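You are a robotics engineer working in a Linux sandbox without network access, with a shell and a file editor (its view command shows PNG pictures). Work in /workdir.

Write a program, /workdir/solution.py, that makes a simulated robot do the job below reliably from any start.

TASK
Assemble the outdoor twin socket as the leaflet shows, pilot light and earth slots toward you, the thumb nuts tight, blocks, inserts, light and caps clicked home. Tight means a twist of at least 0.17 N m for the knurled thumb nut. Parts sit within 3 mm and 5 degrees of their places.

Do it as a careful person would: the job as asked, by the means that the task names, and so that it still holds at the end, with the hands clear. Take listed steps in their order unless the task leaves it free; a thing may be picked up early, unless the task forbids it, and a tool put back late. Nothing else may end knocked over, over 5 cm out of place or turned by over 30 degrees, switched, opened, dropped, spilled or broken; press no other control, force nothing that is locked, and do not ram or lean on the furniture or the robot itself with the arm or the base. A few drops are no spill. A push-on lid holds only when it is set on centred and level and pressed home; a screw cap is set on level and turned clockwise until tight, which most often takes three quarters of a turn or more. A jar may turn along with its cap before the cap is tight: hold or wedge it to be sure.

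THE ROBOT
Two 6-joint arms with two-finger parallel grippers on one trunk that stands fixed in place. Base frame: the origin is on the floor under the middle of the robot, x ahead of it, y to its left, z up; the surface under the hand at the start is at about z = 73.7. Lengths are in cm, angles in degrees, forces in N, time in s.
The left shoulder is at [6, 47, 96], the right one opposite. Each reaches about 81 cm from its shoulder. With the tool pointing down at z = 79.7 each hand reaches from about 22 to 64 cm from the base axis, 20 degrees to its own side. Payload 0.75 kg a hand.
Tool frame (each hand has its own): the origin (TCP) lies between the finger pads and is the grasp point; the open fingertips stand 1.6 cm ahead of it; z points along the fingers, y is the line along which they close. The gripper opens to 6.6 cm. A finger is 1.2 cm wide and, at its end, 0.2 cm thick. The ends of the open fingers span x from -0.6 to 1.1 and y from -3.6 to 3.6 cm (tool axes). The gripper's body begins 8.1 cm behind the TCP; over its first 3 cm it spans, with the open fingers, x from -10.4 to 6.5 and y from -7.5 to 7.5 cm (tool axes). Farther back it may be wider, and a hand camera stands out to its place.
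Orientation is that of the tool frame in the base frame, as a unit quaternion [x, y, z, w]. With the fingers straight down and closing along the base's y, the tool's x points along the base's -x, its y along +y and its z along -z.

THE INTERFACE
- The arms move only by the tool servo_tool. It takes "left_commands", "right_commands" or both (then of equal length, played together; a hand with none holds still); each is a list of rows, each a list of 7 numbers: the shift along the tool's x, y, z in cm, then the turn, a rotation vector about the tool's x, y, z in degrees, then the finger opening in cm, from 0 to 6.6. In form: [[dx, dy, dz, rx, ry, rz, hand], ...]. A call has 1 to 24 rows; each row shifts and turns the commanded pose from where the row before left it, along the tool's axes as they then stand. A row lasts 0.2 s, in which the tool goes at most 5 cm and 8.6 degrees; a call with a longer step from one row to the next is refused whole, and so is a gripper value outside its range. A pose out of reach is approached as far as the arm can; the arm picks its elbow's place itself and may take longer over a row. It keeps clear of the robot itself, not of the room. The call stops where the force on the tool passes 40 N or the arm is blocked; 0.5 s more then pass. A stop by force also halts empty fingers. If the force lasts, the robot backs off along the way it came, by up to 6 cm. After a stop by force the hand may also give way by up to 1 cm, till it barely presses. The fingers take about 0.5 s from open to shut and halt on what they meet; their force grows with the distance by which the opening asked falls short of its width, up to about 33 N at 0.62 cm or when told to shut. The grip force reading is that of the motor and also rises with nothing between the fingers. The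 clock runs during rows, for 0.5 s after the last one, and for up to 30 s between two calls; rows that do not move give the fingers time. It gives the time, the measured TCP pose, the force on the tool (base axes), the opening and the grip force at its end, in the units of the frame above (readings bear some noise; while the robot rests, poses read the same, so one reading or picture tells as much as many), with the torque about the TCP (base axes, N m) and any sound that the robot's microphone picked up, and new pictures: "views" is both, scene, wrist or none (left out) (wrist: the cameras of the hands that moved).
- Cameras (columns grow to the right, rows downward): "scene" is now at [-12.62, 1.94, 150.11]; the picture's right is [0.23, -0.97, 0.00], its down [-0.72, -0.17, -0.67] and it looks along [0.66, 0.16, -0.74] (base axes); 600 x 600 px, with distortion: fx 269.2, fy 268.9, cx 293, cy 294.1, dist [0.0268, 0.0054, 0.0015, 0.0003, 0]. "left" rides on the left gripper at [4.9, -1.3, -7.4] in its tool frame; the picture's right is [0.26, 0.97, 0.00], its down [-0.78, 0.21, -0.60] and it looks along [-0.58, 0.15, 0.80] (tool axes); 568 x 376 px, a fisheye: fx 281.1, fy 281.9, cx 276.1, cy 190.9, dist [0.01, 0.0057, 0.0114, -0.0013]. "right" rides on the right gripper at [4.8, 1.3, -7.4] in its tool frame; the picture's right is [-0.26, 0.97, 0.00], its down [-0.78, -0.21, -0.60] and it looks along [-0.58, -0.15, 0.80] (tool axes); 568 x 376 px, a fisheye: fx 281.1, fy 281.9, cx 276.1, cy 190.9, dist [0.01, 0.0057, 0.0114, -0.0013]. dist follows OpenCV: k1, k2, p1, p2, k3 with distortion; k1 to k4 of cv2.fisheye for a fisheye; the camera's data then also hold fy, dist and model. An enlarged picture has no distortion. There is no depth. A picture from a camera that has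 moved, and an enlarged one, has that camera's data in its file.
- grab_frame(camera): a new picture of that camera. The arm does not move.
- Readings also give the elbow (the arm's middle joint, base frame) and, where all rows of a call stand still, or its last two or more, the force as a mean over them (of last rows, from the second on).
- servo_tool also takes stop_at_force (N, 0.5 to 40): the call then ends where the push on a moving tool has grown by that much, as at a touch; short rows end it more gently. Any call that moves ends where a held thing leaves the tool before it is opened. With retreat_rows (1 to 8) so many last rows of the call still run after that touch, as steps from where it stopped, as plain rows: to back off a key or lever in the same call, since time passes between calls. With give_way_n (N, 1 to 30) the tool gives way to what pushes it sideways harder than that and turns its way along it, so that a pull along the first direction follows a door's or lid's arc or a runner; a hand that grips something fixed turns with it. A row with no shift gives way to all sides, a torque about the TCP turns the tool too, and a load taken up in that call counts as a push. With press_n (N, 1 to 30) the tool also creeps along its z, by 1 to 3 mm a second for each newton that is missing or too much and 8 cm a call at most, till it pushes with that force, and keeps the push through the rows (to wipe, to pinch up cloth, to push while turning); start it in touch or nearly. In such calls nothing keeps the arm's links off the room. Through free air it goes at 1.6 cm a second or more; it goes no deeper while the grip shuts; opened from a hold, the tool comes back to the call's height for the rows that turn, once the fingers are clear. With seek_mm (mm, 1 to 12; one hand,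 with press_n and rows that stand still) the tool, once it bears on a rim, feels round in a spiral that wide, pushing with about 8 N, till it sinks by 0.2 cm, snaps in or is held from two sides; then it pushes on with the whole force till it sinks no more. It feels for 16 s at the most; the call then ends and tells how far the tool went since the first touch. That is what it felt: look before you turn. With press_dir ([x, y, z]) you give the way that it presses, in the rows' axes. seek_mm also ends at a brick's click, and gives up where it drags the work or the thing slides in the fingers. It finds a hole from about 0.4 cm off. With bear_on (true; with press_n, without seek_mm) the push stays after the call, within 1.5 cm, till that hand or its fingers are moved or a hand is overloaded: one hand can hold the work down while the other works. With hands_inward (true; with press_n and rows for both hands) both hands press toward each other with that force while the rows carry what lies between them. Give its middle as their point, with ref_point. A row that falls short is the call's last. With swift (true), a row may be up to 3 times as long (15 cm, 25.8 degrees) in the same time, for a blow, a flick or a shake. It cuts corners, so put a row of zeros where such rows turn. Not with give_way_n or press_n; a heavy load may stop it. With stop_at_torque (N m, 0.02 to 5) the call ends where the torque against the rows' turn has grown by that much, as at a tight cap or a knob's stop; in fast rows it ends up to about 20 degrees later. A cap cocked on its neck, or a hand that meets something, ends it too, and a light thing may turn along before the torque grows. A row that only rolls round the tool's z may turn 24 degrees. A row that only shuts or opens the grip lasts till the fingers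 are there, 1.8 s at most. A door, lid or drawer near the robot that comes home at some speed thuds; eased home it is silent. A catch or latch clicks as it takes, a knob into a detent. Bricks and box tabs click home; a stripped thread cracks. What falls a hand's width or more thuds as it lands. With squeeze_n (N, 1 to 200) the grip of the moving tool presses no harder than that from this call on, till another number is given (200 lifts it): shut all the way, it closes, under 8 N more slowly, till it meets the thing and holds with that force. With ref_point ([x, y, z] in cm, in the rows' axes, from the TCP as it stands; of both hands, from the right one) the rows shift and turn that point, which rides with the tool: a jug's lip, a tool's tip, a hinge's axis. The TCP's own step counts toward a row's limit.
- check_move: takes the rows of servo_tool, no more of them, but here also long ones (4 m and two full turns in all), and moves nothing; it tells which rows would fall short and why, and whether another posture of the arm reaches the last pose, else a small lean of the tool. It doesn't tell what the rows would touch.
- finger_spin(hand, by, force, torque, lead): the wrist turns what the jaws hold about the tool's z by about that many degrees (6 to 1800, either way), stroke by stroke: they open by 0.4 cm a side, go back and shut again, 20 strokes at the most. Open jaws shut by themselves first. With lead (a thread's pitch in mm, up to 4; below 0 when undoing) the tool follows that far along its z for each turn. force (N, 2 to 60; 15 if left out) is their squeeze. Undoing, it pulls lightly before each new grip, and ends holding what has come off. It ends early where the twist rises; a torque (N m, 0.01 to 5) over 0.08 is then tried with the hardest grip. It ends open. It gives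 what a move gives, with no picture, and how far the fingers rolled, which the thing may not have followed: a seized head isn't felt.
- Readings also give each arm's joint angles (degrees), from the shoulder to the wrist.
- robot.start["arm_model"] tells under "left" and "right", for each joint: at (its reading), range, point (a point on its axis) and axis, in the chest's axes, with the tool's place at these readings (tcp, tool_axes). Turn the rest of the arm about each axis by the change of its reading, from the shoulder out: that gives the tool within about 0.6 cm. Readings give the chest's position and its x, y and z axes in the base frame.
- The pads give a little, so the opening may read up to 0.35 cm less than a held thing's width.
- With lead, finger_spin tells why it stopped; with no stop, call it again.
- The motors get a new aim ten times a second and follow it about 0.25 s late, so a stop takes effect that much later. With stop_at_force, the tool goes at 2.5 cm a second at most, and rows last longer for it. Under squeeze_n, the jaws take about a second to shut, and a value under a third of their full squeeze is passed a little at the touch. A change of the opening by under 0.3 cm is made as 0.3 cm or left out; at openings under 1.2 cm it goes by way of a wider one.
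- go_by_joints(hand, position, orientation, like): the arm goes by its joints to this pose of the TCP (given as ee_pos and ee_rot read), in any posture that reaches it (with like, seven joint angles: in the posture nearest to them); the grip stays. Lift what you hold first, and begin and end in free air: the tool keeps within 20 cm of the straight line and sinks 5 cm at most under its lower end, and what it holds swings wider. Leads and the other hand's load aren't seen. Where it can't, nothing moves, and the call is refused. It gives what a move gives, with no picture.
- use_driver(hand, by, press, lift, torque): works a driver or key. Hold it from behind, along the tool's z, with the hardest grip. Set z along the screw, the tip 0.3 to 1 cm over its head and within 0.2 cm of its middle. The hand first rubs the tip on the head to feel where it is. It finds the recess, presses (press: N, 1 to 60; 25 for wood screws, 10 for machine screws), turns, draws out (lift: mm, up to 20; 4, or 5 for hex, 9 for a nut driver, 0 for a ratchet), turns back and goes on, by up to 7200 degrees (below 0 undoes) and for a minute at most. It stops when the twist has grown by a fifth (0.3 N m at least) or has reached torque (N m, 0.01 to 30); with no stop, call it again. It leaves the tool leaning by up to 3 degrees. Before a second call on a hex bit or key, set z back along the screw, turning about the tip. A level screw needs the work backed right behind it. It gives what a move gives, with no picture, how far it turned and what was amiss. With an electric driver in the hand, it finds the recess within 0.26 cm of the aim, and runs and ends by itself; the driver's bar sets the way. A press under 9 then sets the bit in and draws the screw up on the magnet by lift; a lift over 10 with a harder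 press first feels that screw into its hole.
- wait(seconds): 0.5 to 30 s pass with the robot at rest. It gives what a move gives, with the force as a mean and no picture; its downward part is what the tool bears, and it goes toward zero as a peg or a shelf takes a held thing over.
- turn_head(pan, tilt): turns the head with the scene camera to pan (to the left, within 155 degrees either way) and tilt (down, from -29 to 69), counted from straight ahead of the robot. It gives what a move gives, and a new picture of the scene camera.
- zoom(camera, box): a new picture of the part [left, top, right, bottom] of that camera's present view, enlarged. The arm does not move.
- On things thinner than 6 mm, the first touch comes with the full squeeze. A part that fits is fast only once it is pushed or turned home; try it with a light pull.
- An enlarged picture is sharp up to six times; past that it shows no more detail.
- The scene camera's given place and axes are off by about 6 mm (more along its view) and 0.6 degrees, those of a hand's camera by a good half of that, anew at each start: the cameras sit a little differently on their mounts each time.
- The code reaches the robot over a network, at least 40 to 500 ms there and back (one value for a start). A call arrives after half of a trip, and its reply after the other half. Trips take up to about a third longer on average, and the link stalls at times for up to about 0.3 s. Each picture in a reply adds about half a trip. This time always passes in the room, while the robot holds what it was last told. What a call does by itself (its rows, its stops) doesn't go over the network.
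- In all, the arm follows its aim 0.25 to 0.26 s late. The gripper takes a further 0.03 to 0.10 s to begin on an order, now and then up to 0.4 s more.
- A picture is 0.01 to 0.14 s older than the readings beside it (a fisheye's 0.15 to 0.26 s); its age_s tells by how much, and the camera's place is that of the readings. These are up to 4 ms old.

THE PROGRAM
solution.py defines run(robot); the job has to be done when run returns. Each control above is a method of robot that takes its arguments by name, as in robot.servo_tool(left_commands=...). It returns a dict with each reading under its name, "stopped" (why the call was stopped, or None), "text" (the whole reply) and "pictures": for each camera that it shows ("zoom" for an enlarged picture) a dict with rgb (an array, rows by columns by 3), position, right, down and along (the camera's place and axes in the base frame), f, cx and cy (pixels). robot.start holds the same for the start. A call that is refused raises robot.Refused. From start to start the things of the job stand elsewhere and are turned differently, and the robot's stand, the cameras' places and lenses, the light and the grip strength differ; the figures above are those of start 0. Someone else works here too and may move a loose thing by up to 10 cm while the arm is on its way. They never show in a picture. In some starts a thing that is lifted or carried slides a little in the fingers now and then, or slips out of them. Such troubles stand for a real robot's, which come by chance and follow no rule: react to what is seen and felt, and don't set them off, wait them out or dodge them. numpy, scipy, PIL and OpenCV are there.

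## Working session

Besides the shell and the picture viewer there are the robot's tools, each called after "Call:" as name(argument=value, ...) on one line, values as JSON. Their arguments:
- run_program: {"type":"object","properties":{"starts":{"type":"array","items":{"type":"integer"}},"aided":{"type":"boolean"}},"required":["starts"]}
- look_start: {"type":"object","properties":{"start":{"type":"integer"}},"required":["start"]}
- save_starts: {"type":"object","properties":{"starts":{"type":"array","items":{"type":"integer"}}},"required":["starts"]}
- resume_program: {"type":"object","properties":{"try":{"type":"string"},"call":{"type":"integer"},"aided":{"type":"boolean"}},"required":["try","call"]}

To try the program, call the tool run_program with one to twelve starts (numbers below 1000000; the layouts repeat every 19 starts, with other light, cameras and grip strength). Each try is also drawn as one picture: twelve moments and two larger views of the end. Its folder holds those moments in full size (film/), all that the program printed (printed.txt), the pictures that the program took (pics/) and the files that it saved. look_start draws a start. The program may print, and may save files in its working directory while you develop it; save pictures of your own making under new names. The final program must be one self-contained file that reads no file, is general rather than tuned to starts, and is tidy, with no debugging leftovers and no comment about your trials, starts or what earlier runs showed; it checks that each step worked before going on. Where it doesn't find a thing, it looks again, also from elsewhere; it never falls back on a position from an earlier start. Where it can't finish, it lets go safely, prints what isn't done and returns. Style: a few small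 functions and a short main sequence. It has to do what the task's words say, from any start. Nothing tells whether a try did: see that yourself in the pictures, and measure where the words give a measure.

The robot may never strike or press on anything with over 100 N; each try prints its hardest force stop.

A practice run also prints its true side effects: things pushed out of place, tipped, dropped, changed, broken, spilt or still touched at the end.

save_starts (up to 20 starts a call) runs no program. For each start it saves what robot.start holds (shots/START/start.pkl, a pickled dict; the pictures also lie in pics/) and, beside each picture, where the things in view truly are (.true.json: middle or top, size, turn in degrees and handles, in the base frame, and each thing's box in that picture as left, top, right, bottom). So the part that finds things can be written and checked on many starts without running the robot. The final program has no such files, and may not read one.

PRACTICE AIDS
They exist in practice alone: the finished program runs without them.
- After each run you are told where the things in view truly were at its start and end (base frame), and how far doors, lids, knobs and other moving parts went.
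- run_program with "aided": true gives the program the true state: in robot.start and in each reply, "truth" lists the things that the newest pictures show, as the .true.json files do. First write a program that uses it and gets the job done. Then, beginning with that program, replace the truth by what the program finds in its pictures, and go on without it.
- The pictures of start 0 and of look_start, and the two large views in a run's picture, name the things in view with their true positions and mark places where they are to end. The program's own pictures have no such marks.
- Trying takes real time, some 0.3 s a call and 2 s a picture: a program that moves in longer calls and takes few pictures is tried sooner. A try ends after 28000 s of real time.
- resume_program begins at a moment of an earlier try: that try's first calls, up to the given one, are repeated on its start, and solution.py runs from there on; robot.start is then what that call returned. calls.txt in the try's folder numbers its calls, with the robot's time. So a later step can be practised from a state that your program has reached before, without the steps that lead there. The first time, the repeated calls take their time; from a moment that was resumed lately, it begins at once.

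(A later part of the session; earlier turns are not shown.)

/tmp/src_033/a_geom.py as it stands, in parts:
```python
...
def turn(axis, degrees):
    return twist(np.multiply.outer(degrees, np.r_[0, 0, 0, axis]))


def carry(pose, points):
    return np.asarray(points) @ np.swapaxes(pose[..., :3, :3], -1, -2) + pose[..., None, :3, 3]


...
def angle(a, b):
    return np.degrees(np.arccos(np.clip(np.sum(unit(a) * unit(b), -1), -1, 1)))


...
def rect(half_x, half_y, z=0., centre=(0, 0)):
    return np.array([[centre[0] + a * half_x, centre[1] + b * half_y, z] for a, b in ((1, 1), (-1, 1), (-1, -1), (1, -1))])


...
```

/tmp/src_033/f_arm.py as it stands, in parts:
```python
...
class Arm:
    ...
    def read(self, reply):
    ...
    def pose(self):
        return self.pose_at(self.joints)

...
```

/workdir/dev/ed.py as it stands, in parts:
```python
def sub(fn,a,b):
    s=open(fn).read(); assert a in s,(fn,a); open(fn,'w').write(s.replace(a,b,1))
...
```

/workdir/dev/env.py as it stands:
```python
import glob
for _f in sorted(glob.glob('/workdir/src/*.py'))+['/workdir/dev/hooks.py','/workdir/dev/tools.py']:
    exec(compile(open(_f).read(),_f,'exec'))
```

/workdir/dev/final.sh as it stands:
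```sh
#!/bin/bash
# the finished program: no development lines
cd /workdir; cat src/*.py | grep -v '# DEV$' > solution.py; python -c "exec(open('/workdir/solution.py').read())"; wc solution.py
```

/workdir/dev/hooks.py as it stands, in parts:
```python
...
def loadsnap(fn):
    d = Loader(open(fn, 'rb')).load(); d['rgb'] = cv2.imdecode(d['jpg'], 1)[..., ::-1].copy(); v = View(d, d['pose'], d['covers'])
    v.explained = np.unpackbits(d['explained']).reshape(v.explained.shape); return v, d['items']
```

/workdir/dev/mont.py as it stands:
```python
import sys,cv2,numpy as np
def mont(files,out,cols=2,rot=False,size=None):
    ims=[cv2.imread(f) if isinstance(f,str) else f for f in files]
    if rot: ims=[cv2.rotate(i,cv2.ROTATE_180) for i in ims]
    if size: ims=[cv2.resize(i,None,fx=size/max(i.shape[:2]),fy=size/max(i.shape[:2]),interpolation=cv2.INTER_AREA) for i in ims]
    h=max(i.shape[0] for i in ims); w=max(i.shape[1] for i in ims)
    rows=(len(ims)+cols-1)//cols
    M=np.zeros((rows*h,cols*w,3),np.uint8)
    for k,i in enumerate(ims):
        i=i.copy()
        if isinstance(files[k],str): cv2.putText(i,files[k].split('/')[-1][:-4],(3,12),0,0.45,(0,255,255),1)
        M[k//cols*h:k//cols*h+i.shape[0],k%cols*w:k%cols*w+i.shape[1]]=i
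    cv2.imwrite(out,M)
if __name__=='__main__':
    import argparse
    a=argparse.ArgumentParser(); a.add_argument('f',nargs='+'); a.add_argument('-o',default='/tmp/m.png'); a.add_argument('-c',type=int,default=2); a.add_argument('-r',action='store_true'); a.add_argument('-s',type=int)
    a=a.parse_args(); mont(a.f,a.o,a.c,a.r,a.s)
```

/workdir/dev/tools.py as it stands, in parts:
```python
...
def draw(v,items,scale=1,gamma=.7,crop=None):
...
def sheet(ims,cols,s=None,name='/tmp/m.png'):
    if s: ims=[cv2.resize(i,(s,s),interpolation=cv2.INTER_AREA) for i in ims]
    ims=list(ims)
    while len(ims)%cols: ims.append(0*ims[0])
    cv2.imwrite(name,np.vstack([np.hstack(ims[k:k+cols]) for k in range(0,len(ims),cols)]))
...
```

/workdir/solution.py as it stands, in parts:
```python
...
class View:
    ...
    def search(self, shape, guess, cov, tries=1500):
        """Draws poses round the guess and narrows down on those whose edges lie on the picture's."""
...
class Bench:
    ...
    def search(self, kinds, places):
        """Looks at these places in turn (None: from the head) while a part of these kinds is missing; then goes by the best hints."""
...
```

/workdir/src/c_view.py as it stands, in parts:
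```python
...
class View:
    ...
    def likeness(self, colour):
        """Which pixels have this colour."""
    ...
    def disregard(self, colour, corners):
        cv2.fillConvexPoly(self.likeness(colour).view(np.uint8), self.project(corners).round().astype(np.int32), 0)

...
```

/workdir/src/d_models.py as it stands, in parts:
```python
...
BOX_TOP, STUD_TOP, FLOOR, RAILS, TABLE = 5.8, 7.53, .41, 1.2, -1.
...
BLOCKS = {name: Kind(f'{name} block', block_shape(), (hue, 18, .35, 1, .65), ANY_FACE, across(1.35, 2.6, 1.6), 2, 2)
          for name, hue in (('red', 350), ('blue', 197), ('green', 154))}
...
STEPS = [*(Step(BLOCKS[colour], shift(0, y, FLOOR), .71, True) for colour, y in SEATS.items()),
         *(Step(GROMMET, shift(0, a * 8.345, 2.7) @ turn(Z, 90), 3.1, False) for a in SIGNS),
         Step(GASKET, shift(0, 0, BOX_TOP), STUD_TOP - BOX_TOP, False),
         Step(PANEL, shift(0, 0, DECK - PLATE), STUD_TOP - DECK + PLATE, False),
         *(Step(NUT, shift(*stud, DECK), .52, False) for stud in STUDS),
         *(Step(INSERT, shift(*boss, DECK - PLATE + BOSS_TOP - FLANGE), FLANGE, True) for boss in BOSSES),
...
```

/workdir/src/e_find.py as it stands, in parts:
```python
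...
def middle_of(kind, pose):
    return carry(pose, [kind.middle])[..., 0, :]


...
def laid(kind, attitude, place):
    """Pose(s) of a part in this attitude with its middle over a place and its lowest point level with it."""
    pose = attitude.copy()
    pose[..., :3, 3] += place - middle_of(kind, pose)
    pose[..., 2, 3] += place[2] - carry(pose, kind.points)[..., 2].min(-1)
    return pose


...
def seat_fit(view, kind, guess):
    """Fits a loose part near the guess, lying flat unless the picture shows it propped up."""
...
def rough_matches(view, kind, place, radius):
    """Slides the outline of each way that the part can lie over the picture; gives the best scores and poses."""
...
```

```bash
cd /workdir; cat > /tmp/t1.py <<'E'
exec(open('/workdir/dev/env.py').read())
kind=BLOCKS['red']; ims=[]
for n,place in (('095',(-.55,4.4,0)),('108',(-1,-3,0))):
    v,items=loadsnap(glob.glob('runs/036_start146/snaps/%s*.pkl'%n)[0])
    for step in STEPS[:3]: v.disregard(step.kind.colour, carry(step.goal, rect(.8, 1.3)))
    best=[]
    for yaw in (-10,0,10):
      for x in (-2.4,-2.8):
        for y in (4.6,5.):
          for t in (90,-90):
            p=laid(kind,turn(Z,yaw)@turn(Y,t),np.array([x,y,FLOOR]))
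            best.append(seat_fit(v,kind,p))
    best.sort(key=lambda f:-f.score)
    for f in best[:3]: print(n,'%.2f %.2f'%(f.score,f.match),f.count,middle_of(kind,f.pose),'tilt %d'%angle(f.pose[:3,2],Z))
    ims.append(draw(v,[(kind.shape,best[0].pose)]))
    r=rough_matches(v,kind,np.array([*place[:2],FLOOR]),8.)
    r.sort(key=lambda m:-m[0])
    for s,p in r[:8]: print('   rough %.2f'%s,middle_of(kind,p),p[:3,2],p[:3,0])
    ims.append(np.dstack([v.likeness(kind.colour).astype('u1')*255]*3))
sheet(ims,4,450)
E
python /tmp/t1.py; grep -n "def sheet" -A8 dev/tools.py
```

```text
095 0.26 0.84 71 [-2.619  5.138  1.188] tilt 90
095 0.26 0.84 71 [-2.632  5.147  1.215] tilt 90
095 0.26 0.84 71 [-2.614  5.136  1.187] tilt 89
   rough 0.11 [-1.512  4.313  1.21 ] [-1.  0.  0.] [-0.  0. -1.]
   rough 0.11 [-1.686  5.187  1.71 ] [-1.  0.  0.] [-0. -1.  0.]
   rough 0.11 [-1.512  4.837  1.61 ] [ 0.  0. -1.] [-0. -1. -0.]
   rough 0.10 [-1.861  4.662  1.71 ] [-0.5   -0.866  0.   ] [ 0.866 -0.5    0.   ]
   rough 0.10 [-1.686  4.837  1.61 ] [0. 0. 1.] [0. 1. 0.]
   rough 0.10 [0.586 4.837 1.61 ] [0. 0. 1.] [0. 1. 0.]
   rough 0.10 [-1.337  4.662  1.21 ] [-0.966  0.259  0.   ] [-0.  0. -1.]
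   rough 0.10 [-1.512  4.487  1.21 ] [-0.866  0.5    0.   ] [-0.  0. -1.]
108 0.30 0.79 108 [-2.694  5.129  1.26 ] tilt 90
108 0.29 0.78 109 [-2.695  5.128  1.264] tilt 90
108 0.29 0.79 107 [-2.686  5.132  1.236] tilt 90
   rough 0.13 [-1.437  4.78   1.21 ] [-0.966  0.259  0.   ] [-0.  0. -1.]
   rough 0.12 [-1.787  4.78   1.61 ] [-0.  0. -1.] [ 0.866 -0.5   -0.   ]
   rough 0.11 [-1.437  4.606  1.21 ] [-0.866  0.5    0.   ] [-0.  0. -1.]
   rough 0.10 [-1.787  4.78   1.61 ] [-0.  0. -1.] [ 0.966 -0.259 -0.   ]
   rough 0.10 [-1.437  4.78   1.21 ] [0.259 0.966 0.   ] [ 0.  0. -1.]
   rough 0.09 [-1.962  4.78   1.61 ] [0. 0. 1.] [-0.866  0.5    0.   ]
   rough 0.08 [-1.962  4.78   1.71 ] [-0.5    0.866  0.   ] [-0.866 -0.5    0.   ]
   rough 0.08 [-1.962  4.78   1.71 ] [-0.5   -0.866  0.   ] [ 0.866 -0.5    0.   ]
35:def sheet(ims,cols,s=None,name='/tmp/m.png'):
36-    if s: ims=[cv2.resize(i,(s,s),interpolation=cv2.INTER_AREA) for i in ims]
37-    ims=list(ims)
38-    while len(ims)%cols: ims.append(0*ims[0])
39-    cv2.imwrite(name,np.vstack([np.hstack(ims[k:k+cols]) for k in range(0,len(ims),cols)]))
40-def ortho(v,T,xr,yr,ppc=60,gamma=.55,grid=1):
41-    """picture warped onto the plane z=0 of frame T"""
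42-    xs=np.arange(xr[0],xr[1],1/ppc); ys=np.arange(yr[1],yr[0],-1/ppc); g=np.stack([*np.meshgrid(xs,ys),np.zeros((len(ys),len(xs)))],-1)
43-    u=v.project(carry(T,g.reshape(-1,3))).reshape(len(ys),len(xs),2).astype('f4')
```

```bash
cd /workdir; sed -n '40,$p' src/a_geom.py; cat src/b_kin.py; sed -n '110,$p' src/c_view.py
```

```text
def turn(axis, degrees):
    return twist(np.multiply.outer(degrees, np.r_[0, 0, 0, axis]))


def carry(pose, points):
    return np.asarray(points) @ np.swapaxes(pose[..., :3, :3], -1, -2) + pose[..., None, :3, 3]


def unit(v):
    return v / (norm(v, axis=-1, keepdims=True) + 1e-12)


def angle(a, b):
    return np.degrees(np.arccos(np.clip(np.sum(unit(a) * unit(b), -1), -1, 1)))


def adjoint(pose):
    """Maps a small twist of the frame `pose` to the same motion of its parent frame."""
    rot = pose[:3, :3]
    return np.block([[rot, np.radians(np.cross(pose[:3, 3], rot.T).T)], [0 * rot, rot]])


def doubt(sigmas, pose=np.eye(4)):
    """Covariance of a twist that has these deviations in the frame `pose`."""
    root = adjoint(pose) * sigmas
    return root @ root.T


def ring(radius, z=0., centre=(0, 0), n=24):
    a = (np.arange(n) + .5) * 2 * np.pi / n
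    return np.c_[centre[0] + radius * np.cos(a), centre[1] + radius * np.sin(a), np.full(n, z)]


def rect(half_x, half_y, z=0., centre=(0, 0)):
    return np.array([[centre[0] + a * half_x, centre[1] + b * half_y, z] for a, b in ((1, 1), (-1, 1), (-1, -1), (1, -1))])


# ---------------------------------------------------------------- shapes

class Shape:
    """Convex solids and the edges that a camera can see on them.

    An edge sample is a point, a tangent and a radius; with a radius it stands for a cylinder's outline."""

    def __init__(self, step):
        self.step, self.solids, self.corners = step, [], []
        self.edges = np.zeros((0, 7))

    def line(self, a, b, radius=0.):
        a, b = np.array(a, float), np.array(b, float)
        n = int(norm(b - a) / self.step + .987)
        points = a + np.outer((np.arange(n) + .5) / n, b - a)
        self.edges = np.r_[self.edges, np.c_[points, np.tile([*unit(b - a), radius], (n, 1))]]

    def loop(self, points):
        for a, b in zip(points, np.roll(points, 1, 0)):
            self.line(a, b)

    def circle(self, radius, z, centre=(0, 0), pose=np.eye(4)):
        points = ring(radius, z, centre, max(8, int(6.283 * radius / self.step)))
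        along = unit(np.cross(Z, points - [*centre, z])) @ pose[:3, :3].T
        self.edges = np.r_[self.edges, np.c_[carry(pose, points), along, np.zeros(len(points))]]

    def hull(self, *points):
        points = np.vstack(points)
        self.corners.append(points)
        self.solids.append(np.unique(ConvexHull(points).equations.round(5) + 0., axis=0))

    def brick(self, xs, ys, zs, edges=True):
        corners = np.array(list(itertools.product(xs, ys, zs)), float)
        self.hull(corners)
        for a, b in itertools.combinations(corners, 2):
            if edges and np.count_nonzero(a - b) == 1:
                self.line(a, b)

    def prism(self, section, half_y):
        ends = [np.insert(section, 1, a * half_y, axis=1) for a in SIGNS]
        self.hull(*ends)
        for end in ends:
            self.loop(end)
        for a, b in zip(*ends):
            self.line(a, b)

    def drum(self, radius, low, high, centre=(0, 0), rims=(0, 1)):
        self.hull(ring(radius, low, centre), ring(radius, high, centre))
        for rim in rims:
            self.circle(radius, (low, high)[rim], centre)
        for sign in SIGNS:
            self.line([*centre, low], [*centre, high], sign * radius)

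    def add(self, other, pose=np.eye(4)):
        for corners in other.corners:
            self.hull(carry(pose, corners))
        points, along, radius = np.split(other.edges[::max(int(self.step / other.step), 1)], (3, 6), axis=1)
        self.edges = np.r_[self.edges, np.c_[carry(pose, points), along @ pose[:3, :3].T, radius]]
        return self

    def distance(self, points):
        """How far the points lie outside the shape at least; below zero inside it."""
        return np.min([(points @ planes[:, :3].T + planes[:, 3]).max(-1) for planes in self.solids], 0)

    def fuse(self):
        """Drops the edges where solids meet flush."""
        along = self.edges[:, None, 3:6]
        across = unit(np.cross(along, np.where(abs(along[..., 2:]) > .9, X, Z)))
        around = ring(.04, n=8)
        probes = self.edges[:, None, :3] + across * around[:, :1] + np.cross(along, across) * around[:, 1:2]
        self.edges = self.edges[((self.distance(probes) < 0).sum(1) % 4 > 0) | (self.edges[:, 6] != 0)]

    def outline(self, eye):
        """Edge points and tangents for an eye at this place."""
        points, along, radius = self.edges[:, :3], self.edges[:, 3:6], self.edges[:, 6:]
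        side = np.cross(along, eye - points)
        lean = np.clip(abs(radius) / (norm(side, axis=1, keepdims=True) + 1e-9), 0, 1)
        side = unit(side)
        return points + radius * np.sqrt(1 - lean ** 2) * side + abs(radius) * lean * np.cross(side, along), along

    def hides(self, eye, points, grow=-.012):
        """Which of the points this shape covers, seen from the eye."""
        hidden = np.zeros(len(points), bool)
        for planes in self.solids:
            here, there = (planes[:, :3] @ p.T + planes[:, 3:] - grow for p in (points, eye[None]))
            near = ~hidden & ~((here > 0) & (there > 0)).any(0)
            if near.any():
                rate = there - here[:, near] + 1e-12
                cut = -here[:, near] / rate
                hidden[near] = np.where(rate < 0, cut, 0).max(0).clip(0) < np.where(rate > 0, cut, 1).min(0).clip(None, 1)
        return hidden


# ---------------------------------------------------------------- the arms' geometry

SHOULDER = {'left': np.array([6., 47, 96]), 'right': np.array([6., -47, 96])}
UPPER_ARM, FOREARM, HAND, ELBOW_SET = 30.585, 30., 19.97, 11.227
JOINT_AXES = (Z, Y, Y, X, Y, X)
LINKS = (np.eye(4), turn(Y, ELBOW_SET) @ shift(UPPER_ARM * Z) @ turn(Y, -90 - ELBOW_SET), shift(FOREARM * X),
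         np.eye(4), np.eye(4), shift(HAND * X) @ turn(Y, 90))


def forward(side, joints):
    """Tool pose at these joint angles, and the tool's twist for a degree of each joint."""
    pose, screws = shift(SHOULDER[side]), []
    for value, axis, link in zip(joints, JOINT_AXES, LINKS):
        screws.append(adjoint(pose)[:, 3:] @ axis)
        pose = pose @ turn(axis, value) @ link
    return pose, adjoint(inv(pose)) @ np.array(screws).T


def joints_for(side, pose):
    """Joint angles (elbow up and never straight, wrist not flipped) for one tool pose or many."""
    wrist = pose[..., :3, 3] - HAND * pose[..., :3, 2] - SHOULDER[side]
    reach = norm(wrist, axis=-1)
    bend = np.arccos(np.clip((reach ** 2 - UPPER_ARM ** 2 - FOREARM ** 2) / (2 * UPPER_ARM * FOREARM), -1, .94))
    lean = np.arccos(wrist[..., 2] / reach) - np.arctan2(FOREARM * np.sin(bend), UPPER_ARM + FOREARM * np.cos(bend))
    waist, lean, bend = np.degrees([np.arctan2(wrist[..., 1], wrist[..., 0]), lean, bend])
    m = turn(Y, 90 - lean - bend) @ turn(Z, -waist) @ pose @ turn(Y, -90)
    hand = np.degrees([np.arctan2(m[..., 1, 0], -m[..., 2, 0]), np.arccos(m[..., 0, 0].clip(-1, 1)),
                       np.arctan2(m[..., 0, 1], m[..., 0, 2])])
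    return np.stack([waist, lean - ELBOW_SET, bend + ELBOW_SET, *hand], -1)
                            for a in np.arange(8) * np.pi / 4]
        if blur not in self.maps:
            reach = np.ones((2 * int(blur / 2) + 1,) * 2, np.uint8)
            self.maps[blur] = np.array([cv2.convertScaleAbs(cv2.GaussianBlur(cv2.dilate(m, reach), (0, 0), blur / 2), alpha=255)
                                        for m in self.maps[0]])
        return self.maps[blur]

    def support(self, pixels, normals, blur):
        """Mean edge strength (0 to 1) under these samples."""
        spots = np.clip(pixels + .5, 0, self.size - 1).astype(int)
        return self.edge_map(blur)[direction_bins(normals), spots[..., 1], spots[..., 0]].mean(-1) / 255

    def search(self, shape, guess, cov, tries=1500):
        """Draws poses round the guess and narrows down on those whose edges lie on the picture's."""
        points, along, _ = self.visible(shape, guess)
        if len(points) < 12:
            return []
        pick = np.linspace(0, len(points) - 1, min(len(points), 160)).astype(int)
        points = points[pick]
        _, normals, slope = self.trace(guess, points, along[pick])
        root = np.linalg.cholesky(cov)
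        _, gain, axes = np.linalg.svd(slope @ root / np.sqrt(len(points)), full_matrices=False)
        root = root @ axes.T
        draws, width = np.zeros((1, 6)), 1.2
        for blur in (12, 12, 6, 6, 3, 3):
            fresh = draws[RNG.integers(len(draws), size=tries)] + width * RNG.normal(size=(tries, 6))
            draws = np.r_[draws, fresh]
            poses = guess @ twist(draws @ root.T)
            score = self.support(self.pixels(carry(inv(self.pose) @ poses, points)), normals, blur)
            best = np.argsort(.002 * (draws ** 2).sum(1) - score)[:tries // 60]
            draws, poses, width = draws[best], poses[best], np.minimum(.35 * blur / (gain + 1e-9), .6)
        return [poses[0], poses[np.argmax(norm((draws - draws[0]) * gain, axis=1))]]

    def offsets(self, pixels, normals, reach):
        """Distance from each sample to the likeliest edge along its normal, and that edge's contrast."""
        steps = np.arange(-2 * reach - 3, 2 * reach + 4) / 2
        spots = pixels[:, None] + normals[:, None] * steps[:, None]
        aside = 1.5 * normals[:, None] @ [[0, 1], [-1, 0]]
        left, mid, right = (cv2.remap(self.tone, (spots + k * aside).astype(np.float32), None, cv2.INTER_CUBIC,
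                                      borderMode=cv2.BORDER_REPLICATE) for k in (-1, 0, 1))
        profile = (left + mid + right) / 3
        rise = norm(profile[:, 2:] - profile[:, :-2], axis=2)
        before, peak, after = rise[:, :-2], rise[:, 1:-1], rise[:, 2:]
        contrast = (peak - norm(right - left, axis=2)[:, 2:-2] / 2).clip(0) * (peak >= before) * (peak >= after)
        contrast *= 9 / np.sqrt(profile[:, 2:-2].mean(2).clip(0) + 12)
        best = np.arange(len(pixels)), np.argmax(contrast / (contrast + 8) * np.exp(-(steps[2:-2] / reach) ** 2), 1)
        fine = .25 * (after[best] - before[best]) / np.maximum(2 * peak[best] - before[best] - after[best], 1e-6)
        return steps[2:-2][best[1]] + fine.clip(-.5, .5), contrast[best]

    def refine(self, shape, pose, guess, cov):
        """Least squares on the edges, held to the guess by its covariance."""
        prior = inv(cov)
        for k, reach in enumerate((6, 5, 4, 3, 3, 2, 2)):
            if k in (0, 3):
                points, along, _ = self.visible(shape, pose)
            if len(points) < 12:
                return Fit(guess, 0 * prior, 0., 0., 0, 0.)
            pixels, normals, slope = self.trace(pose, points, along)
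            miss, contrast = self.offsets(pixels, normals, reach)
            clear, step = contrast ** 2 / (contrast ** 2 + 2.), np.zeros(6)
            share = shares(pixels, normals, miss, shape.step * self.f / norm((pose - self.pose)[:3, 3]))
            for scale in (reach, reach / 2, reach / 4):
                weight = share * clear ** 3 / (1 + ((miss - slope @ step) / scale) ** 2) ** 2
                info = slope.T @ (slope * weight[:, None]) / (.25 + .01 * weight.sum())
                pull = slope.T @ (weight * miss) / (.25 + .01 * weight.sum())
                step = np.linalg.solve(info + prior, pull + prior @ untwist(inv(pose) @ guess))
            pose = pose @ twist(step)
        hits, away = clear * np.exp(-((miss - slope @ step) / 1.5) ** 2), untwist(inv(pose) @ guess)
        odds = hits - .002 * away @ prior @ away
        return Fit(pose, info, hits.mean(), odds.mean(), len(points), max((odds - .15) @ share, 0))

    def locate(self, shape, guess, cov, tries=1500):
        nearest, *others = (self.refine(shape, start, guess, cov) for start in [guess, *self.search(shape, guess, cov, tries)])
        return better(nearest, others, .02)


def better(fit, others, margin):
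    """The first fit, unless the picture speaks for another more by this share."""
    best = max([fit, *others], key=lambda other: other.proof)
    return best if best.proof > fit.proof * (1 + margin) else fit
```

```bash
cd /workdir; cat src/f_arm.py src/g_plan.py
```

```text
# ---------------------------------------------------------------- cameras and arms

FRICTION = np.array([.28, .75, .28, .05, 0, .1])      # degrees by which a sliding joint trails its command
TRUST = np.array([.7, .6, .45, .5, .35, .6])      # the share of a joint's miss that will show again in the next move
STIFFNESS = np.array([175., 350, 350, 87, 175, 48])      # N cm per degree
OPEN = 6.6


class Setback(Exception):
    """A step did not come off; the part is looked for and taken anew."""


class Blocked(Setback):
    """The hand has met something that was not known to be there."""


TROUBLE = (Setback, ValueError)      # the latter comes of a picture that nothing can be fitted to


def picture_pose(picture):
    pose = shift(picture['position'])
    pose[:3, :3] = Rotation.from_matrix(np.array([picture[k] for k in ('right', 'down', 'along')]).T).as_matrix()
    return pose


def enlarge(robot, camera, point, radius):
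    """Enlarged picture of a ball round a point that is given in the camera's frame."""
    lens = robot.start['pictures'][camera]
    off_axis = np.radians(angle(point, Z))
    middle = unit(point[:2]) * (off_axis if lens['model'] == 'fisheye' else np.tan(off_axis)) * lens['f']
    size = np.array(lens['rgb'].shape[1::-1])
    half = np.clip(lens['f'] * np.arctan(radius / norm(point)), size[0] / 12, min(size[1] / 2 - 1, lens['f'] * .7))
    middle = np.clip(middle + [lens['cx'], lens['cy']], half, size - half)
    return robot.zoom(camera=camera, box=[int(v) for v in (*(middle - half), *(middle + half))])['pictures']['zoom']


class Arm:
    """One arm, commanded in joint angles and calibrated against the jig."""

    def __init__(self, robot, side):
        self.robot, self.side, self.opening, self.clicked = robot, side, OPEN, False
        self.tried = []      # tool poses at which the fingers have closed in this step
        self.signs = np.array([-1, 1, 1, -1, 1, -1]) if side == 'left' else np.ones(6)
        self.read(robot.start)
        self.command = self.joints.copy()
        self.given_mount = inv(forward(side, self.joints)[0]) @ picture_pose(robot.start['pictures'][side])
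        self.rest = joints_for(side, shift(SHOULDER[side] * [1, 1.35, 1] + [19, 0, 10]) @ DOWN)
        self.set_base(np.eye(4))

    def set_base(self, base):
        """Begins the calibration anew, from this guess of the robot's base in the frame of the jig."""
        self.base, self.offsets, self.mount = base, np.zeros(6), self.given_mount
        self.cov = np.diag(np.array([1.5, 1.5, 1.5, .1, .1, 1, 1.5, 1, 1, 3, 3, 3, .4, .4, .6, .4, .4, .4]) ** 2)

    def read(self, reply):
        get = lambda name: np.array(reply[f'{self.side}_{name}'], float)
        joints = np.delete(get('joint angles'), 2) * self.signs
        pose, slope = forward(self.side, joints)
        miss = (get('ee_pos') - pose[:3, 3]) @ pose[:3, :3]
        self.joints = joints + slope[:3].T @ np.linalg.solve(slope[:3] @ slope[:3].T + .04 * np.eye(3), miss)
        self.width, self.reply = float(get('width')), reply
        self.force, self.torque = get('force'), get('ft_torque')
        heard = reply['text'].partition('heard')[2].partition('\n')[0]
        self.clicked = (self.clicked or 'snap' in heard or 'click' in heard) and 'pop' not in heard
        DEV.setdefault('trace', []).append((self.side, DEV['robot'] and DEV['robot'].n, getattr(self, 'command', joints).copy(), self.joints, self.force, self.torque))  # DEV

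    def pose_at(self, joints):
        return self.base @ forward(self.side, joints + self.offsets)[0]

    @property
    def pose(self):
        return self.pose_at(self.joints)

    @property
    def resting(self):
        return abs(self.joints - self.rest).max() < 8

    def joints_at(self, pose):
        return joints_for(self.side, inv(self.base) @ pose) - self.offsets

    def camera_at(self, joints):
        """The camera's pose and its twist for each unit of the calibration; with no joints, in the tool's frame."""
        if joints is None:
            return self.mount, np.c_[np.zeros((6, 12)), adjoint(self.mount)]
        tool, slope = forward(self.side, joints + self.offsets)
        tool = self.base @ tool
        return tool @ self.mount, np.c_[np.eye(6), adjoint(tool) @ slope, adjoint(tool @ self.mount)]

    def learn(self, view, fit, joints, sag=0.):
        """Takes in a sighting of the box or the fingers: a Kalman step on base, joint zeros and camera mount.

        A tilt of about `sag` degrees round the point in view is put down to the posture."""
        noise = (inv(fit.info + 1e-3 * np.eye(6)) + doubt([.02] * 3 + [.05] * 3, inv(fit.pose) @ view.pose)
                 + doubt([0, 0, 0, sag, sag, 0], inv(fit.pose) @ shift(view.point)))
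        base, offsets, mount, change = self.base, self.offsets, self.mount, np.zeros(18)
        for _ in range(3):
            camera, slope = self.camera_at(joints)
            gain = self.cov @ slope.T @ inv(slope @ self.cov @ slope.T + noise)
            change = gain @ (slope @ change - untwist(camera @ inv(view.pose) @ fit.pose))
            self.base, self.offsets, self.mount = twist(change[:6]) @ base, offsets + change[6:12], mount @ twist(change[12:])
        self.cov = self.cov - gain @ slope @ self.cov + np.diag((.05 * change) ** 2)

    def look(self, point, radius):
        picture = enlarge(self.robot, self.side, carry(inv(self.pose @ self.mount), [point])[0], radius)
        joints = joints_for(self.side, picture_pose(picture) @ inv(self.given_mount))
        pose, slope = self.camera_at(joints)
        view = View(picture, pose, [(fingers_shape(round(self.width, 1)), pose @ inv(self.mount), .12)])
        view.point, view.joints, view.cov = point, joints, slope @ self.cov @ slope.T
        return view

    def play(self, commands, pace=1., **options):
        """Sends these joint commands as rows, with more rows between them where they lie far apart."""
        rows, pose = [], forward(self.side, self.command)[0]
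        for goal in commands:
            steps = 2
            while steps > 1:
                speed = forward(self.side, self.command)[1] @ (goal - self.command)
                steps = np.ceil(max(norm(speed[:3]) / 5, norm(speed[3:]) / 15, abs(goal - self.command).max() / 15) / pace + 1e-9)
                self.command = self.command + (goal - self.command) / steps
                last, pose = pose, forward(self.side, self.command)[0]
                rows.append([*map(float, untwist(inv(last) @ pose).round(6)), float(self.opening)])
        for k in range(0, len(rows), 24):
            try:
                self.read(self.robot.servo_tool(**{f'{self.side}_commands': rows[k:k + 24], 'swift': pace > .55, **options}))
                trouble = self.reply['stopped'] or 'out of reach' * ('out of reach' in self.reply['text'])
            except self.robot.Refused as refusal:
                trouble = f'refused: {refusal}'
            if trouble:
                self.command = self.joints.copy()
                raise Setback(trouble)

    def lead(self, path):
        """Commands that pull the joints along this path against their friction."""
        last, ahead, commands = self.joints, 0, []
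        for joints in path:
            moves = abs(joints - last) > FRICTION / 8
            ahead, last = np.where(moves, np.sign(joints - last) * FRICTION, ahead), np.where(moves, joints, last)
            commands.append(last + ahead)
        return commands

    def move(self, path, pace=.8, trust=TRUST):
        """Follows a path of joint angles; where the arm comes to rest corrects the next move."""
        self.play(self.lead([*path, path[-1]]), pace)
        self.command = self.command + trust * np.clip(self.joints - path[-1], -1.2, 1.2)

    def line_to(self, pose):
        start = self.pose
        way = untwist(inv(start) @ pose)
        return self.joints_at(start @ twist(np.linspace(0 * way, way, 2 + int(norm(way[:3]) / 1.5))[1:]))

    def slide(self, pose, pace=.25, trust=TRUST):
        self.move(self.line_to(pose), pace, trust)

    def grip(self, opening):
        self.opening = min(opening, OPEN)
        self.play([self.command] * 3, .5, squeeze_n=200)

    def release(self, opening):
        """Stops pushing, opens the fingers and draws them up."""
        self.play([self.joints], .3)
        log('   limp', carry(self.pose, [TIP])[0], self.force, self.torque)  # DEV
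        self.grip(opening)
        self.slide(above(self.pose, 3.5))


# ---------------------------------------------------------------- planning

PLAY = 1.      # how much wider than a part the fingers open
REGRASP = 2.5      # the cost of putting a part down and taking it anew
EASY = 6.      # the highest cost of a pose within a stroke
HARD = 14.      # the cost of a grasp that is better not tried
PLACES = np.array([(x, y, 0.) for x in range(-16, 11) for y in range(-32, 15)])
Plan = collections.namedtuple('Plan', 'arm index tool span poses costs')


class Relief:
    """Heights of all that stands on the bench, widened by several margins."""
    CELL, CORNER, CELLS = .15, np.array([-40, -70]), np.array([560, 930])

    def __init__(self, things):
        heights = np.full(self.CELLS, TABLE, np.float32)
        for shape, pose in things:
            for corners, planes in zip(shape.corners, shape.solids):
                cells, planes = self.cells(carry(pose, corners)), planes @ inv(pose)
                patch = tuple(slice(c.min(), c.max() + 1) for c in cells)
                outside = (np.moveaxis(np.mgrid[patch], 0, -1) * self.CELL + self.CORNER) @ planes[:, :2].T + planes[:, 3]
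                up = planes[:, 2] > .02
                top = (-outside[..., up] / planes[up, 2]).min(-1)
                inside = (outside + top[..., None] * planes[:, 2]).max(-1) < .03
                heights[patch] = np.maximum(heights[patch], np.where(inside, top, TABLE))
        self.maps = [heights]
        for size in (3, 5, 7, 11, 15):
            self.maps.append(cv2.dilate(self.maps[-1], cv2.getStructuringElement(cv2.MORPH_ELLIPSE, (size, size))))

    def cells(self, points):
        return tuple(np.moveaxis(np.clip((points[..., :2] - self.CORNER) / self.CELL + .5, 0, self.CELLS - 1).astype(int), -1, 0))

    def room(self, points, margins):
        """For each margin, the least height of these points over what lies under and beside them."""
        cells = self.cells(points)
        return np.stack([(points[..., 2] - self.maps[k][cells]).min(-1) for k in margins], -1)

    def crowding(self, arm, tools, opening):
        """The cost of having the hand at these poses: infinite where it would touch something, and higher if it is blind."""
        fingers, body = hand_points(arm.side, round(min(opening, OPEN), 1))
        cost = (self.room(carry(tools, body), (2, 3, 4)) < (.5, .8, 1.3)) @ (99, 3., 1.)
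        free = cost < 99
        cost[free] += (self.room(carry(tools[free], fingers), (1, 2, 3)) < (.05, .12, .12)) @ (99, 2.5, .8)
        cost[free] += 2.5 * (self.room(carry(tools[free], np.linspace(arm.mount[:3, 3], TIP, 15)[:-3]), [2])[:, 0] < 0)
        return np.where(cost < 99, cost, np.inf)


def strain(joints):
    """The cost of postures: infinite out of range, and rising toward the ends of it."""
    _, shoulder, elbow, forearm, pitch, roll = np.moveaxis(joints, -1, 0)
    spare = np.stack([68.5 - shoulder, 1.5 * (elbow - 39.3), 100 - abs(forearm), pitch - 15, 118 - pitch, 166 - abs(roll)], -1)
    return np.where(spare.min(-1) > 0, ((15 - spare).clip(0) ** 2).sum(-1) / 90 + (forearm / 45) ** 2 + (roll / 200) ** 2, np.inf)


def above(tool, height):
    """The tool drawn back upward, in the plane of its fingers."""
    raised = tool.copy()
    raised[..., :3, 3] += height * unit(Z - tool[..., 2, 1:2] * tool[..., :3, 1])
    return raised


def hold_costs(arm, relief, tools, widths, wanted=True):
    """The cost of closing or opening the fingers at each of these tool poses."""
    cost = np.full(tools.shape[:-2], np.inf)
    fair = wanted & (tools[..., 2, 2] < -.45) & (abs(tools[..., 2, 1]) < .42)
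    poses = tools[fair]
    cost[fair] = (strain(arm.joints_at(poses)) + 3 * (1 + poses[:, 2, 2]) + 4 * abs(poses[:, 2, 1])
                  + 1.5 * (1 + poses[:, 2, :3] @ arm.mount[:3, 2]))
    for width in np.unique(widths):
        some = np.isfinite(cost) & (widths == width)
        cost[some] += relief.crowding(arm, tools[some], width + PLAY)
    return cost


def askew(part, tools, widths, lift, slide, lean, yaw):
    """These grasps raised, slid along, leant sideways and turned about the fingertips, and which of them still bite."""
    tips, along = carry(tools, [TIP]), unit(np.cross(tools[:, :3, 1], Z))
    skew = twist(np.c_[0 * along, lean * along + yaw * Z])
    skew[:, :3, 3] = (tips - carry(skew, tips))[:, 0] + lift * Z + slide * along
    pads = [[TIP + (x, 0, -.25) + a * np.outer(np.maximum(widths / 2 - .3, .4 * widths), Y) for x in (-.4, .4)] for a in SIGNS]
    pads = carry(inv(part.pose) @ shift(.15 * Z) @ skew @ tools, np.array(pads)[..., None, :])[..., 0, :]
    return skew @ tools, (part.kind.shape.distance(pads) < 0).any(1).all(0)


@functools.cache
def makeshifts(kind):
    """Ways to come askew at a part, the cheapest first: cost, change of the span, lift, slide, lean and yaw."""
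    ways = itertools.product((0, -.4), np.array([0, .08, .17, .3]) * kind.height, np.linspace(-.5, .5, 5) * kind.radius,
                             (0, -7, 7, -14, 14, -20, 20), (0, 7) if len(kind.grasps) > 1000 else range(-36, 37, 9))
    return sorted((2 - 12 * narrow + 3 * lift + 10 * abs(slide) / kind.radius + (lean / 9) ** 2 + abs(yaw) / 15,
                   narrow + .3 * (abs(yaw) // 9), lift, slide, lean, yaw) for narrow, lift, slide, lean, yaw in ways)


def takes(arms, relief, part, useful=True):
    """For each arm and grasp: the cost of taking the part so, the tool's pose and the width that the fingers must span.

    Where the part is hard to get at, the hand may come askew and set it straight by closing."""
    straight, widths = part.pose @ part.kind.grasps, part.kind.widths
    costs = np.array([hold_costs(arm, relief, straight, widths) for arm in arms])
    tools, spans = np.array([straight] * 2), np.array([widths] * 2)
    for extra, wider, *way in makeshifts(part.kind):
        if costs.min(where=useful, initial=np.inf) < extra + 2.5:
            break
        others, bites = askew(part, straight, widths, *way)
        for k, arm in enumerate(arms):
            cost = extra + hold_costs(arm, relief, others, widths + wider, bites & ((abs(way[3]) < 10) | (widths == widths.min())))
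            gain = np.isfinite(hold_costs(arm, relief, above(others, 1.2), widths + wider, cost < costs[k]))
            costs[k, gain], tools[k, gain], spans[k, gain] = cost[gain], others[gain], widths[gain] + wider
    for k, arm in enumerate(arms):
        costs[k] += sum(1.5 * (norm(tools[k] - tool, axis=(1, 2)) < 1) for tool in arm.tried)
    return costs, tools, spans


def stroke_lengths(arm, tools, costs):
    """For tool poses all round a nut: how many easy ones follow each of them clockwise before the wrist's stop."""
    roll = arm.joints_at(tools)[..., 5]
    easy = (costs < EASY) & (abs(roll - np.roll(roll, -1, 0)) < 90)
    return np.cumprod([np.roll(easy, k, 0) for k in range(1, len(costs))], 0).sum(0)


def goal_costs(arm, relief, kind, goals):
    """The cost of each grasp at each goal: the shoulder needs room to press, and a nut room to be turned."""
    tools = goals[:, None] @ kind.grasps
    costs = hold_costs(arm, relief, tools, kind.widths)
    if kind is NUT and goals[0, 2, 3] > BOX_TOP:
        return costs + 50 / (stroke_lengths(arm, tools, costs) + 1)
    return costs + (arm.joints_at(tools)[..., 1] - 60).clip(0) ** 2 / 6


def reaches(arms):
    """How far each place on the mat is from each shoulder."""
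    return np.array([norm((PLACES - carry(arm.base, [SHOULDER[arm.side]]))[:, :2], axis=1) for arm in arms])


def free_poses(relief, kind, attitudes, penalties):
    """The part in these attitudes at bare places on the mat: the best place for each row of penalties."""
    space = cv2.distanceTransform((abs(relief.maps[0]) < .1).astype(np.uint8), cv2.DIST_L2, 5) * relief.CELL
    worth, poses = np.minimum(space[relief.cells(PLACES)] - kind.radius, 3.), []
    for penalty in penalties:
        if worth.max() > .3:
            place = PLACES[np.argmax(worth - penalty - 99 * (worth <= .3))]
            worth[norm(PLACES - place, axis=1) < 5] = 0
            poses.append(laid(kind, attitudes, place))
    return np.reshape(poses, (-1, 4, 4))


def stops_for(arms, relief, part):
    """Poses in which a part can be put down to be taken anew, by the other arm or by the same."""
    kind, attitudes = part.kind, part.kind.stops
    as_it_lies = min(np.concatenate(kind.attitudes[:, None] @ kind.twins), key=lambda way: angle(way[2, :3], part.pose[2, :3]))
    if angle(attitudes[:, 2, :3], as_it_lies[2, :3]).min() > 60:
        attitudes = np.r_[attitudes, HEADINGS[::2] @ as_it_lies]
    left, right = awkward = abs(reaches(arms) - 45) / 4
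    return free_poses(relief, kind, attitudes, [*[awkward.max(0)] * 3, left / 2, right / 2, right / 2])


def plan_moves(arms, relief, part, goals):
    """The cheapest way to one of the goals, with stops on the mat where no single grasp will do.

    Gives the first arm and grasp, all poses where it may put the part (goals first) and the cost by way of each."""
    kind = part.kind
    poses, left = goals, norm((goals - part.pose)[:, :3, 3], axis=1) / 8
    costs = [goal_costs(arm, relief, kind, goals) for arm in arms]
    first, tools, spans = takes(arms, relief, part, np.isfinite(costs).any(1) | (kind.radius < 5))
    onward = lambda: [(cost + left[:, None]).min(0) for cost in costs]
    if np.min(np.add(first, onward())) > np.min(first) + np.min(costs) + REGRASP:
        stops = stops_for(arms, relief, part)
        poses, left = np.r_[goals, stops], np.r_[left, np.full(len(stops), np.inf)]
        costs = [np.r_[cost, hold_costs(arm, relief, stops[:, None] @ kind.grasps, kind.widths)] for arm, cost in zip(arms, costs)]
        for _ in range(3):
            left = np.minimum(left, REGRASP + np.min([(cost + rest).min(1) for cost, rest in zip(costs, onward())], 0))
    total = np.add(first, onward())
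    if not np.isfinite(total.min()):
        raise Setback('no grasp takes it to its place')
    which, index = np.unravel_index(total.argmin(), total.shape)
    log('plan', arms[which].side, 'cost %.1f take %.1f' % (total.min(), first[which][index]), 'w', kind.widths[index], 'tilt %d' % angle(-Z, tools[which][index][:3, 2]), 'skew', untwist(inv(part.pose @ kind.grasps[index]) @ tools[which][index])[3:].round(), arms[which].joints_at(tools[which][index]).round())  # DEV
    return Plan(arms[which], index, inv(part.pose) @ tools[which][index], spans[which][index], poses, costs[which][:, index] + left)


def viewpoints(arm, relief, point, distance):
    """Tool poses that show this point to the hand's camera, their costs and the directions of view."""
    bearing = np.degrees(np.arctan2(*(point - carry(arm.base, [SHOULDER[arm.side]])[0])[1::-1]))
    side, tilt, roll, farther = np.mgrid[-60:61:30, -15:56:10, -150:151:30, :3].reshape(4, -1)
    gaze = arm.mount[:3, :3] @ unit(np.array([0, -.15, 1]))
    tools = (shift(point) @ turn(Z, bearing + side) @ turn(Y, -tilt) @ turn(Z, roll - side) @ DOWN
             @ shift(-arm.mount[:3, 3]) @ twist(np.outer(distance + 5 * farther, [*-gaze, 0, 0, 0])))
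    directions = tools[:, :3, :3] @ gaze
    clear = relief.room(carry(tools, np.vstack(hand_points(arm.side, OPEN))), [4])[:, 0] > 2
    hidden = relief.room(point - directions[:, None] * np.arange(2, 12)[:, None], [3])[:, 0] < 0
    costs = strain(arm.joints_at(tools)) + 30 * (directions[:, 2] + .84) ** 2 + 6 * hidden + 3.5 * farther
    return tools, np.where(clear, costs, np.inf), directions


def skirt(arm, relief, poses):
    """Bends a path sideways, to carry a part round the openings of the box unless it is bound for them."""
    bow = np.outer(np.sin(np.linspace(0, np.pi, len(poses))), [*unit(np.cross(Z, (poses[-1] - poses[0])[:3, 3])), 0, 0, 0])
    bends = np.arange(-14, 15, 2)
    paths = twist(np.multiply.outer(bends, bow)) @ poses
    tips = carry(paths, [TIP])[..., 0, :]
    over = ((6.5, 9) - abs(tips[..., :2])).min(-1).clip(0, 4)
    risk = over[:, 1:] * norm(np.diff(tips[..., :2], axis=1), axis=-1) * (over[0, -1] < 1.7)
    trouble = np.isinf(strain(arm.joints_at(paths))).sum(1) + (relief.room(tips, [5])[:, 0] < -10)
    return paths[np.argmin(risk.sum(1) + abs(bends) + 99 * trouble)]


def travel(arm, relief, joints, load=np.zeros((0, 3))):
    """Goes to these joint angles, with the shoulder raised as far as the things on the way need."""
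    points = np.vstack([*hand_points(arm.side, round(arm.width, 1)), load])
    path = np.linspace(arm.joints, joints, 3 + min(len(load), 2) + int((abs(joints - arm.joints) / (3.5, 4, 5, 8, 8, 12)).max()))
    poses = np.array([arm.pose_at(q) for q in path])
    if len(load):
        poses = skirt(arm, relief, poses)
    room = relief.room(carry(poses, points), [5])[:, 0]
    lift = (2.5 - room).clip(0)
    if norm(carry(poses, points) - carry(poses[0], points), axis=2).max() < 1.5:
        lift *= 0
    lift = np.maximum(lift, np.maximum(np.r_[lift[1:], 0], np.r_[0, lift[:-1]]))
    lift = np.minimum(np.maximum.accumulate(lift), np.maximum.accumulate(lift[::-1])[::-1])
    poses[:, 2, 3] += lift
    if lift[0] > .5:
        arm.slide(poses[0], .35)
    arm.move(arm.joints_at(poses[1:]))
    if lift[-1] > 0:
        arm.slide(arm.pose_at(joints))
```

```bash
cd /workdir; cp -r src /tmp/src_036; python - <<'E'
exec(open('dev/ed.py').read())
s=open('src/a_geom.py').read()
open('src/a_geom.py','w').write('''"""Assembles the outdoor twin socket.

Edge models of the kit are fitted to the cameras' pictures: to find the parts, to calibrate the arms against the box and
to check each step. The parts go in as STEPS lists them. After a setback the part is looked for and taken anew.
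The main sequence is at the end of the file."""
'''+s)
sub('src/f_arm.py',"TROUBLE = (Setback, ValueError)      # the latter comes of","TROUBLE = (Setback, ValueError, cv2.error)      # the last two come of")
E
dev/final.sh; cat > dev/unused.py <<'E'
import ast, collections, builtins, re
src=open('/workdir/solution.py').read(); t=ast.parse(src)
loads=collections.Counter(n.id for n in ast.walk(t) if isinstance(n,ast.Name) and isinstance(n.ctx,ast.Load))
attrs=collections.Counter(n.attr for n in ast.walk(t) if isinstance(n,ast.Attribute) and isinstance(n.ctx,ast.Load))
stores={n.id for n in ast.walk(t) if isinstance(n,ast.Name) and isinstance(n.ctx,ast.Store)}
defs={n.name for n in ast.walk(t) if isinstance(n,(ast.FunctionDef,ast.ClassDef))}
args={n.arg for n in ast.walk(t) if isinstance(n,ast.arg)}
imps={(a.asname or a.name) for n in ast.walk(t) if isinstance(n,(ast.Import,ast.ImportFrom)) for a in n.names}
exc={n.name for n in ast.walk(t) if isinstance(n,ast.ExceptHandler)}
print('unused', [n for n in sorted(stores|defs|imps) if not loads[n] and not attrs[n]])
print('unused attrs', sorted({n.attr for n in ast.walk(t) if isinstance(n,ast.Attribute) and isinstance(n.ctx,ast.Store)}-set(attrs)))
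print('undefined', [n for n in loads if n not in stores|defs|args|imps|exc and not hasattr(builtins,n)])
for f in ast.walk(t):
    if isinstance(f,ast.FunctionDef):
        l={n.id for n in ast.walk(f) if isinstance(n,ast.Name) and isinstance(n.ctx,ast.Load)}
        s={n.id for n in ast.walk(f) if isinstance(n,ast.Name) and isinstance(n.ctx,ast.Store)}|{a.arg for a in f.args.args}
        if s-l-{'_','self'}: print(f.name, s-l-{'_','self'})
print('longest line', max(map(len,src.split('\n'))))
print([l for l in src.split('\n') if re.search(r'DEV|snap\(|log\(|trial|start \d',l)])
E
python dev/unused.py
```

```text
 1952 12234 95591 solution.py
unused ['_', '__init__', 'run']
unused attrs []
undefined []
longest line 137
[]
```

```bash
cd /workdir; cp solution.py /tmp/final_v1.py; md5sum solution.py
```

```text
c219cb9995e2ffccea93262557a1f310  solution.py
```

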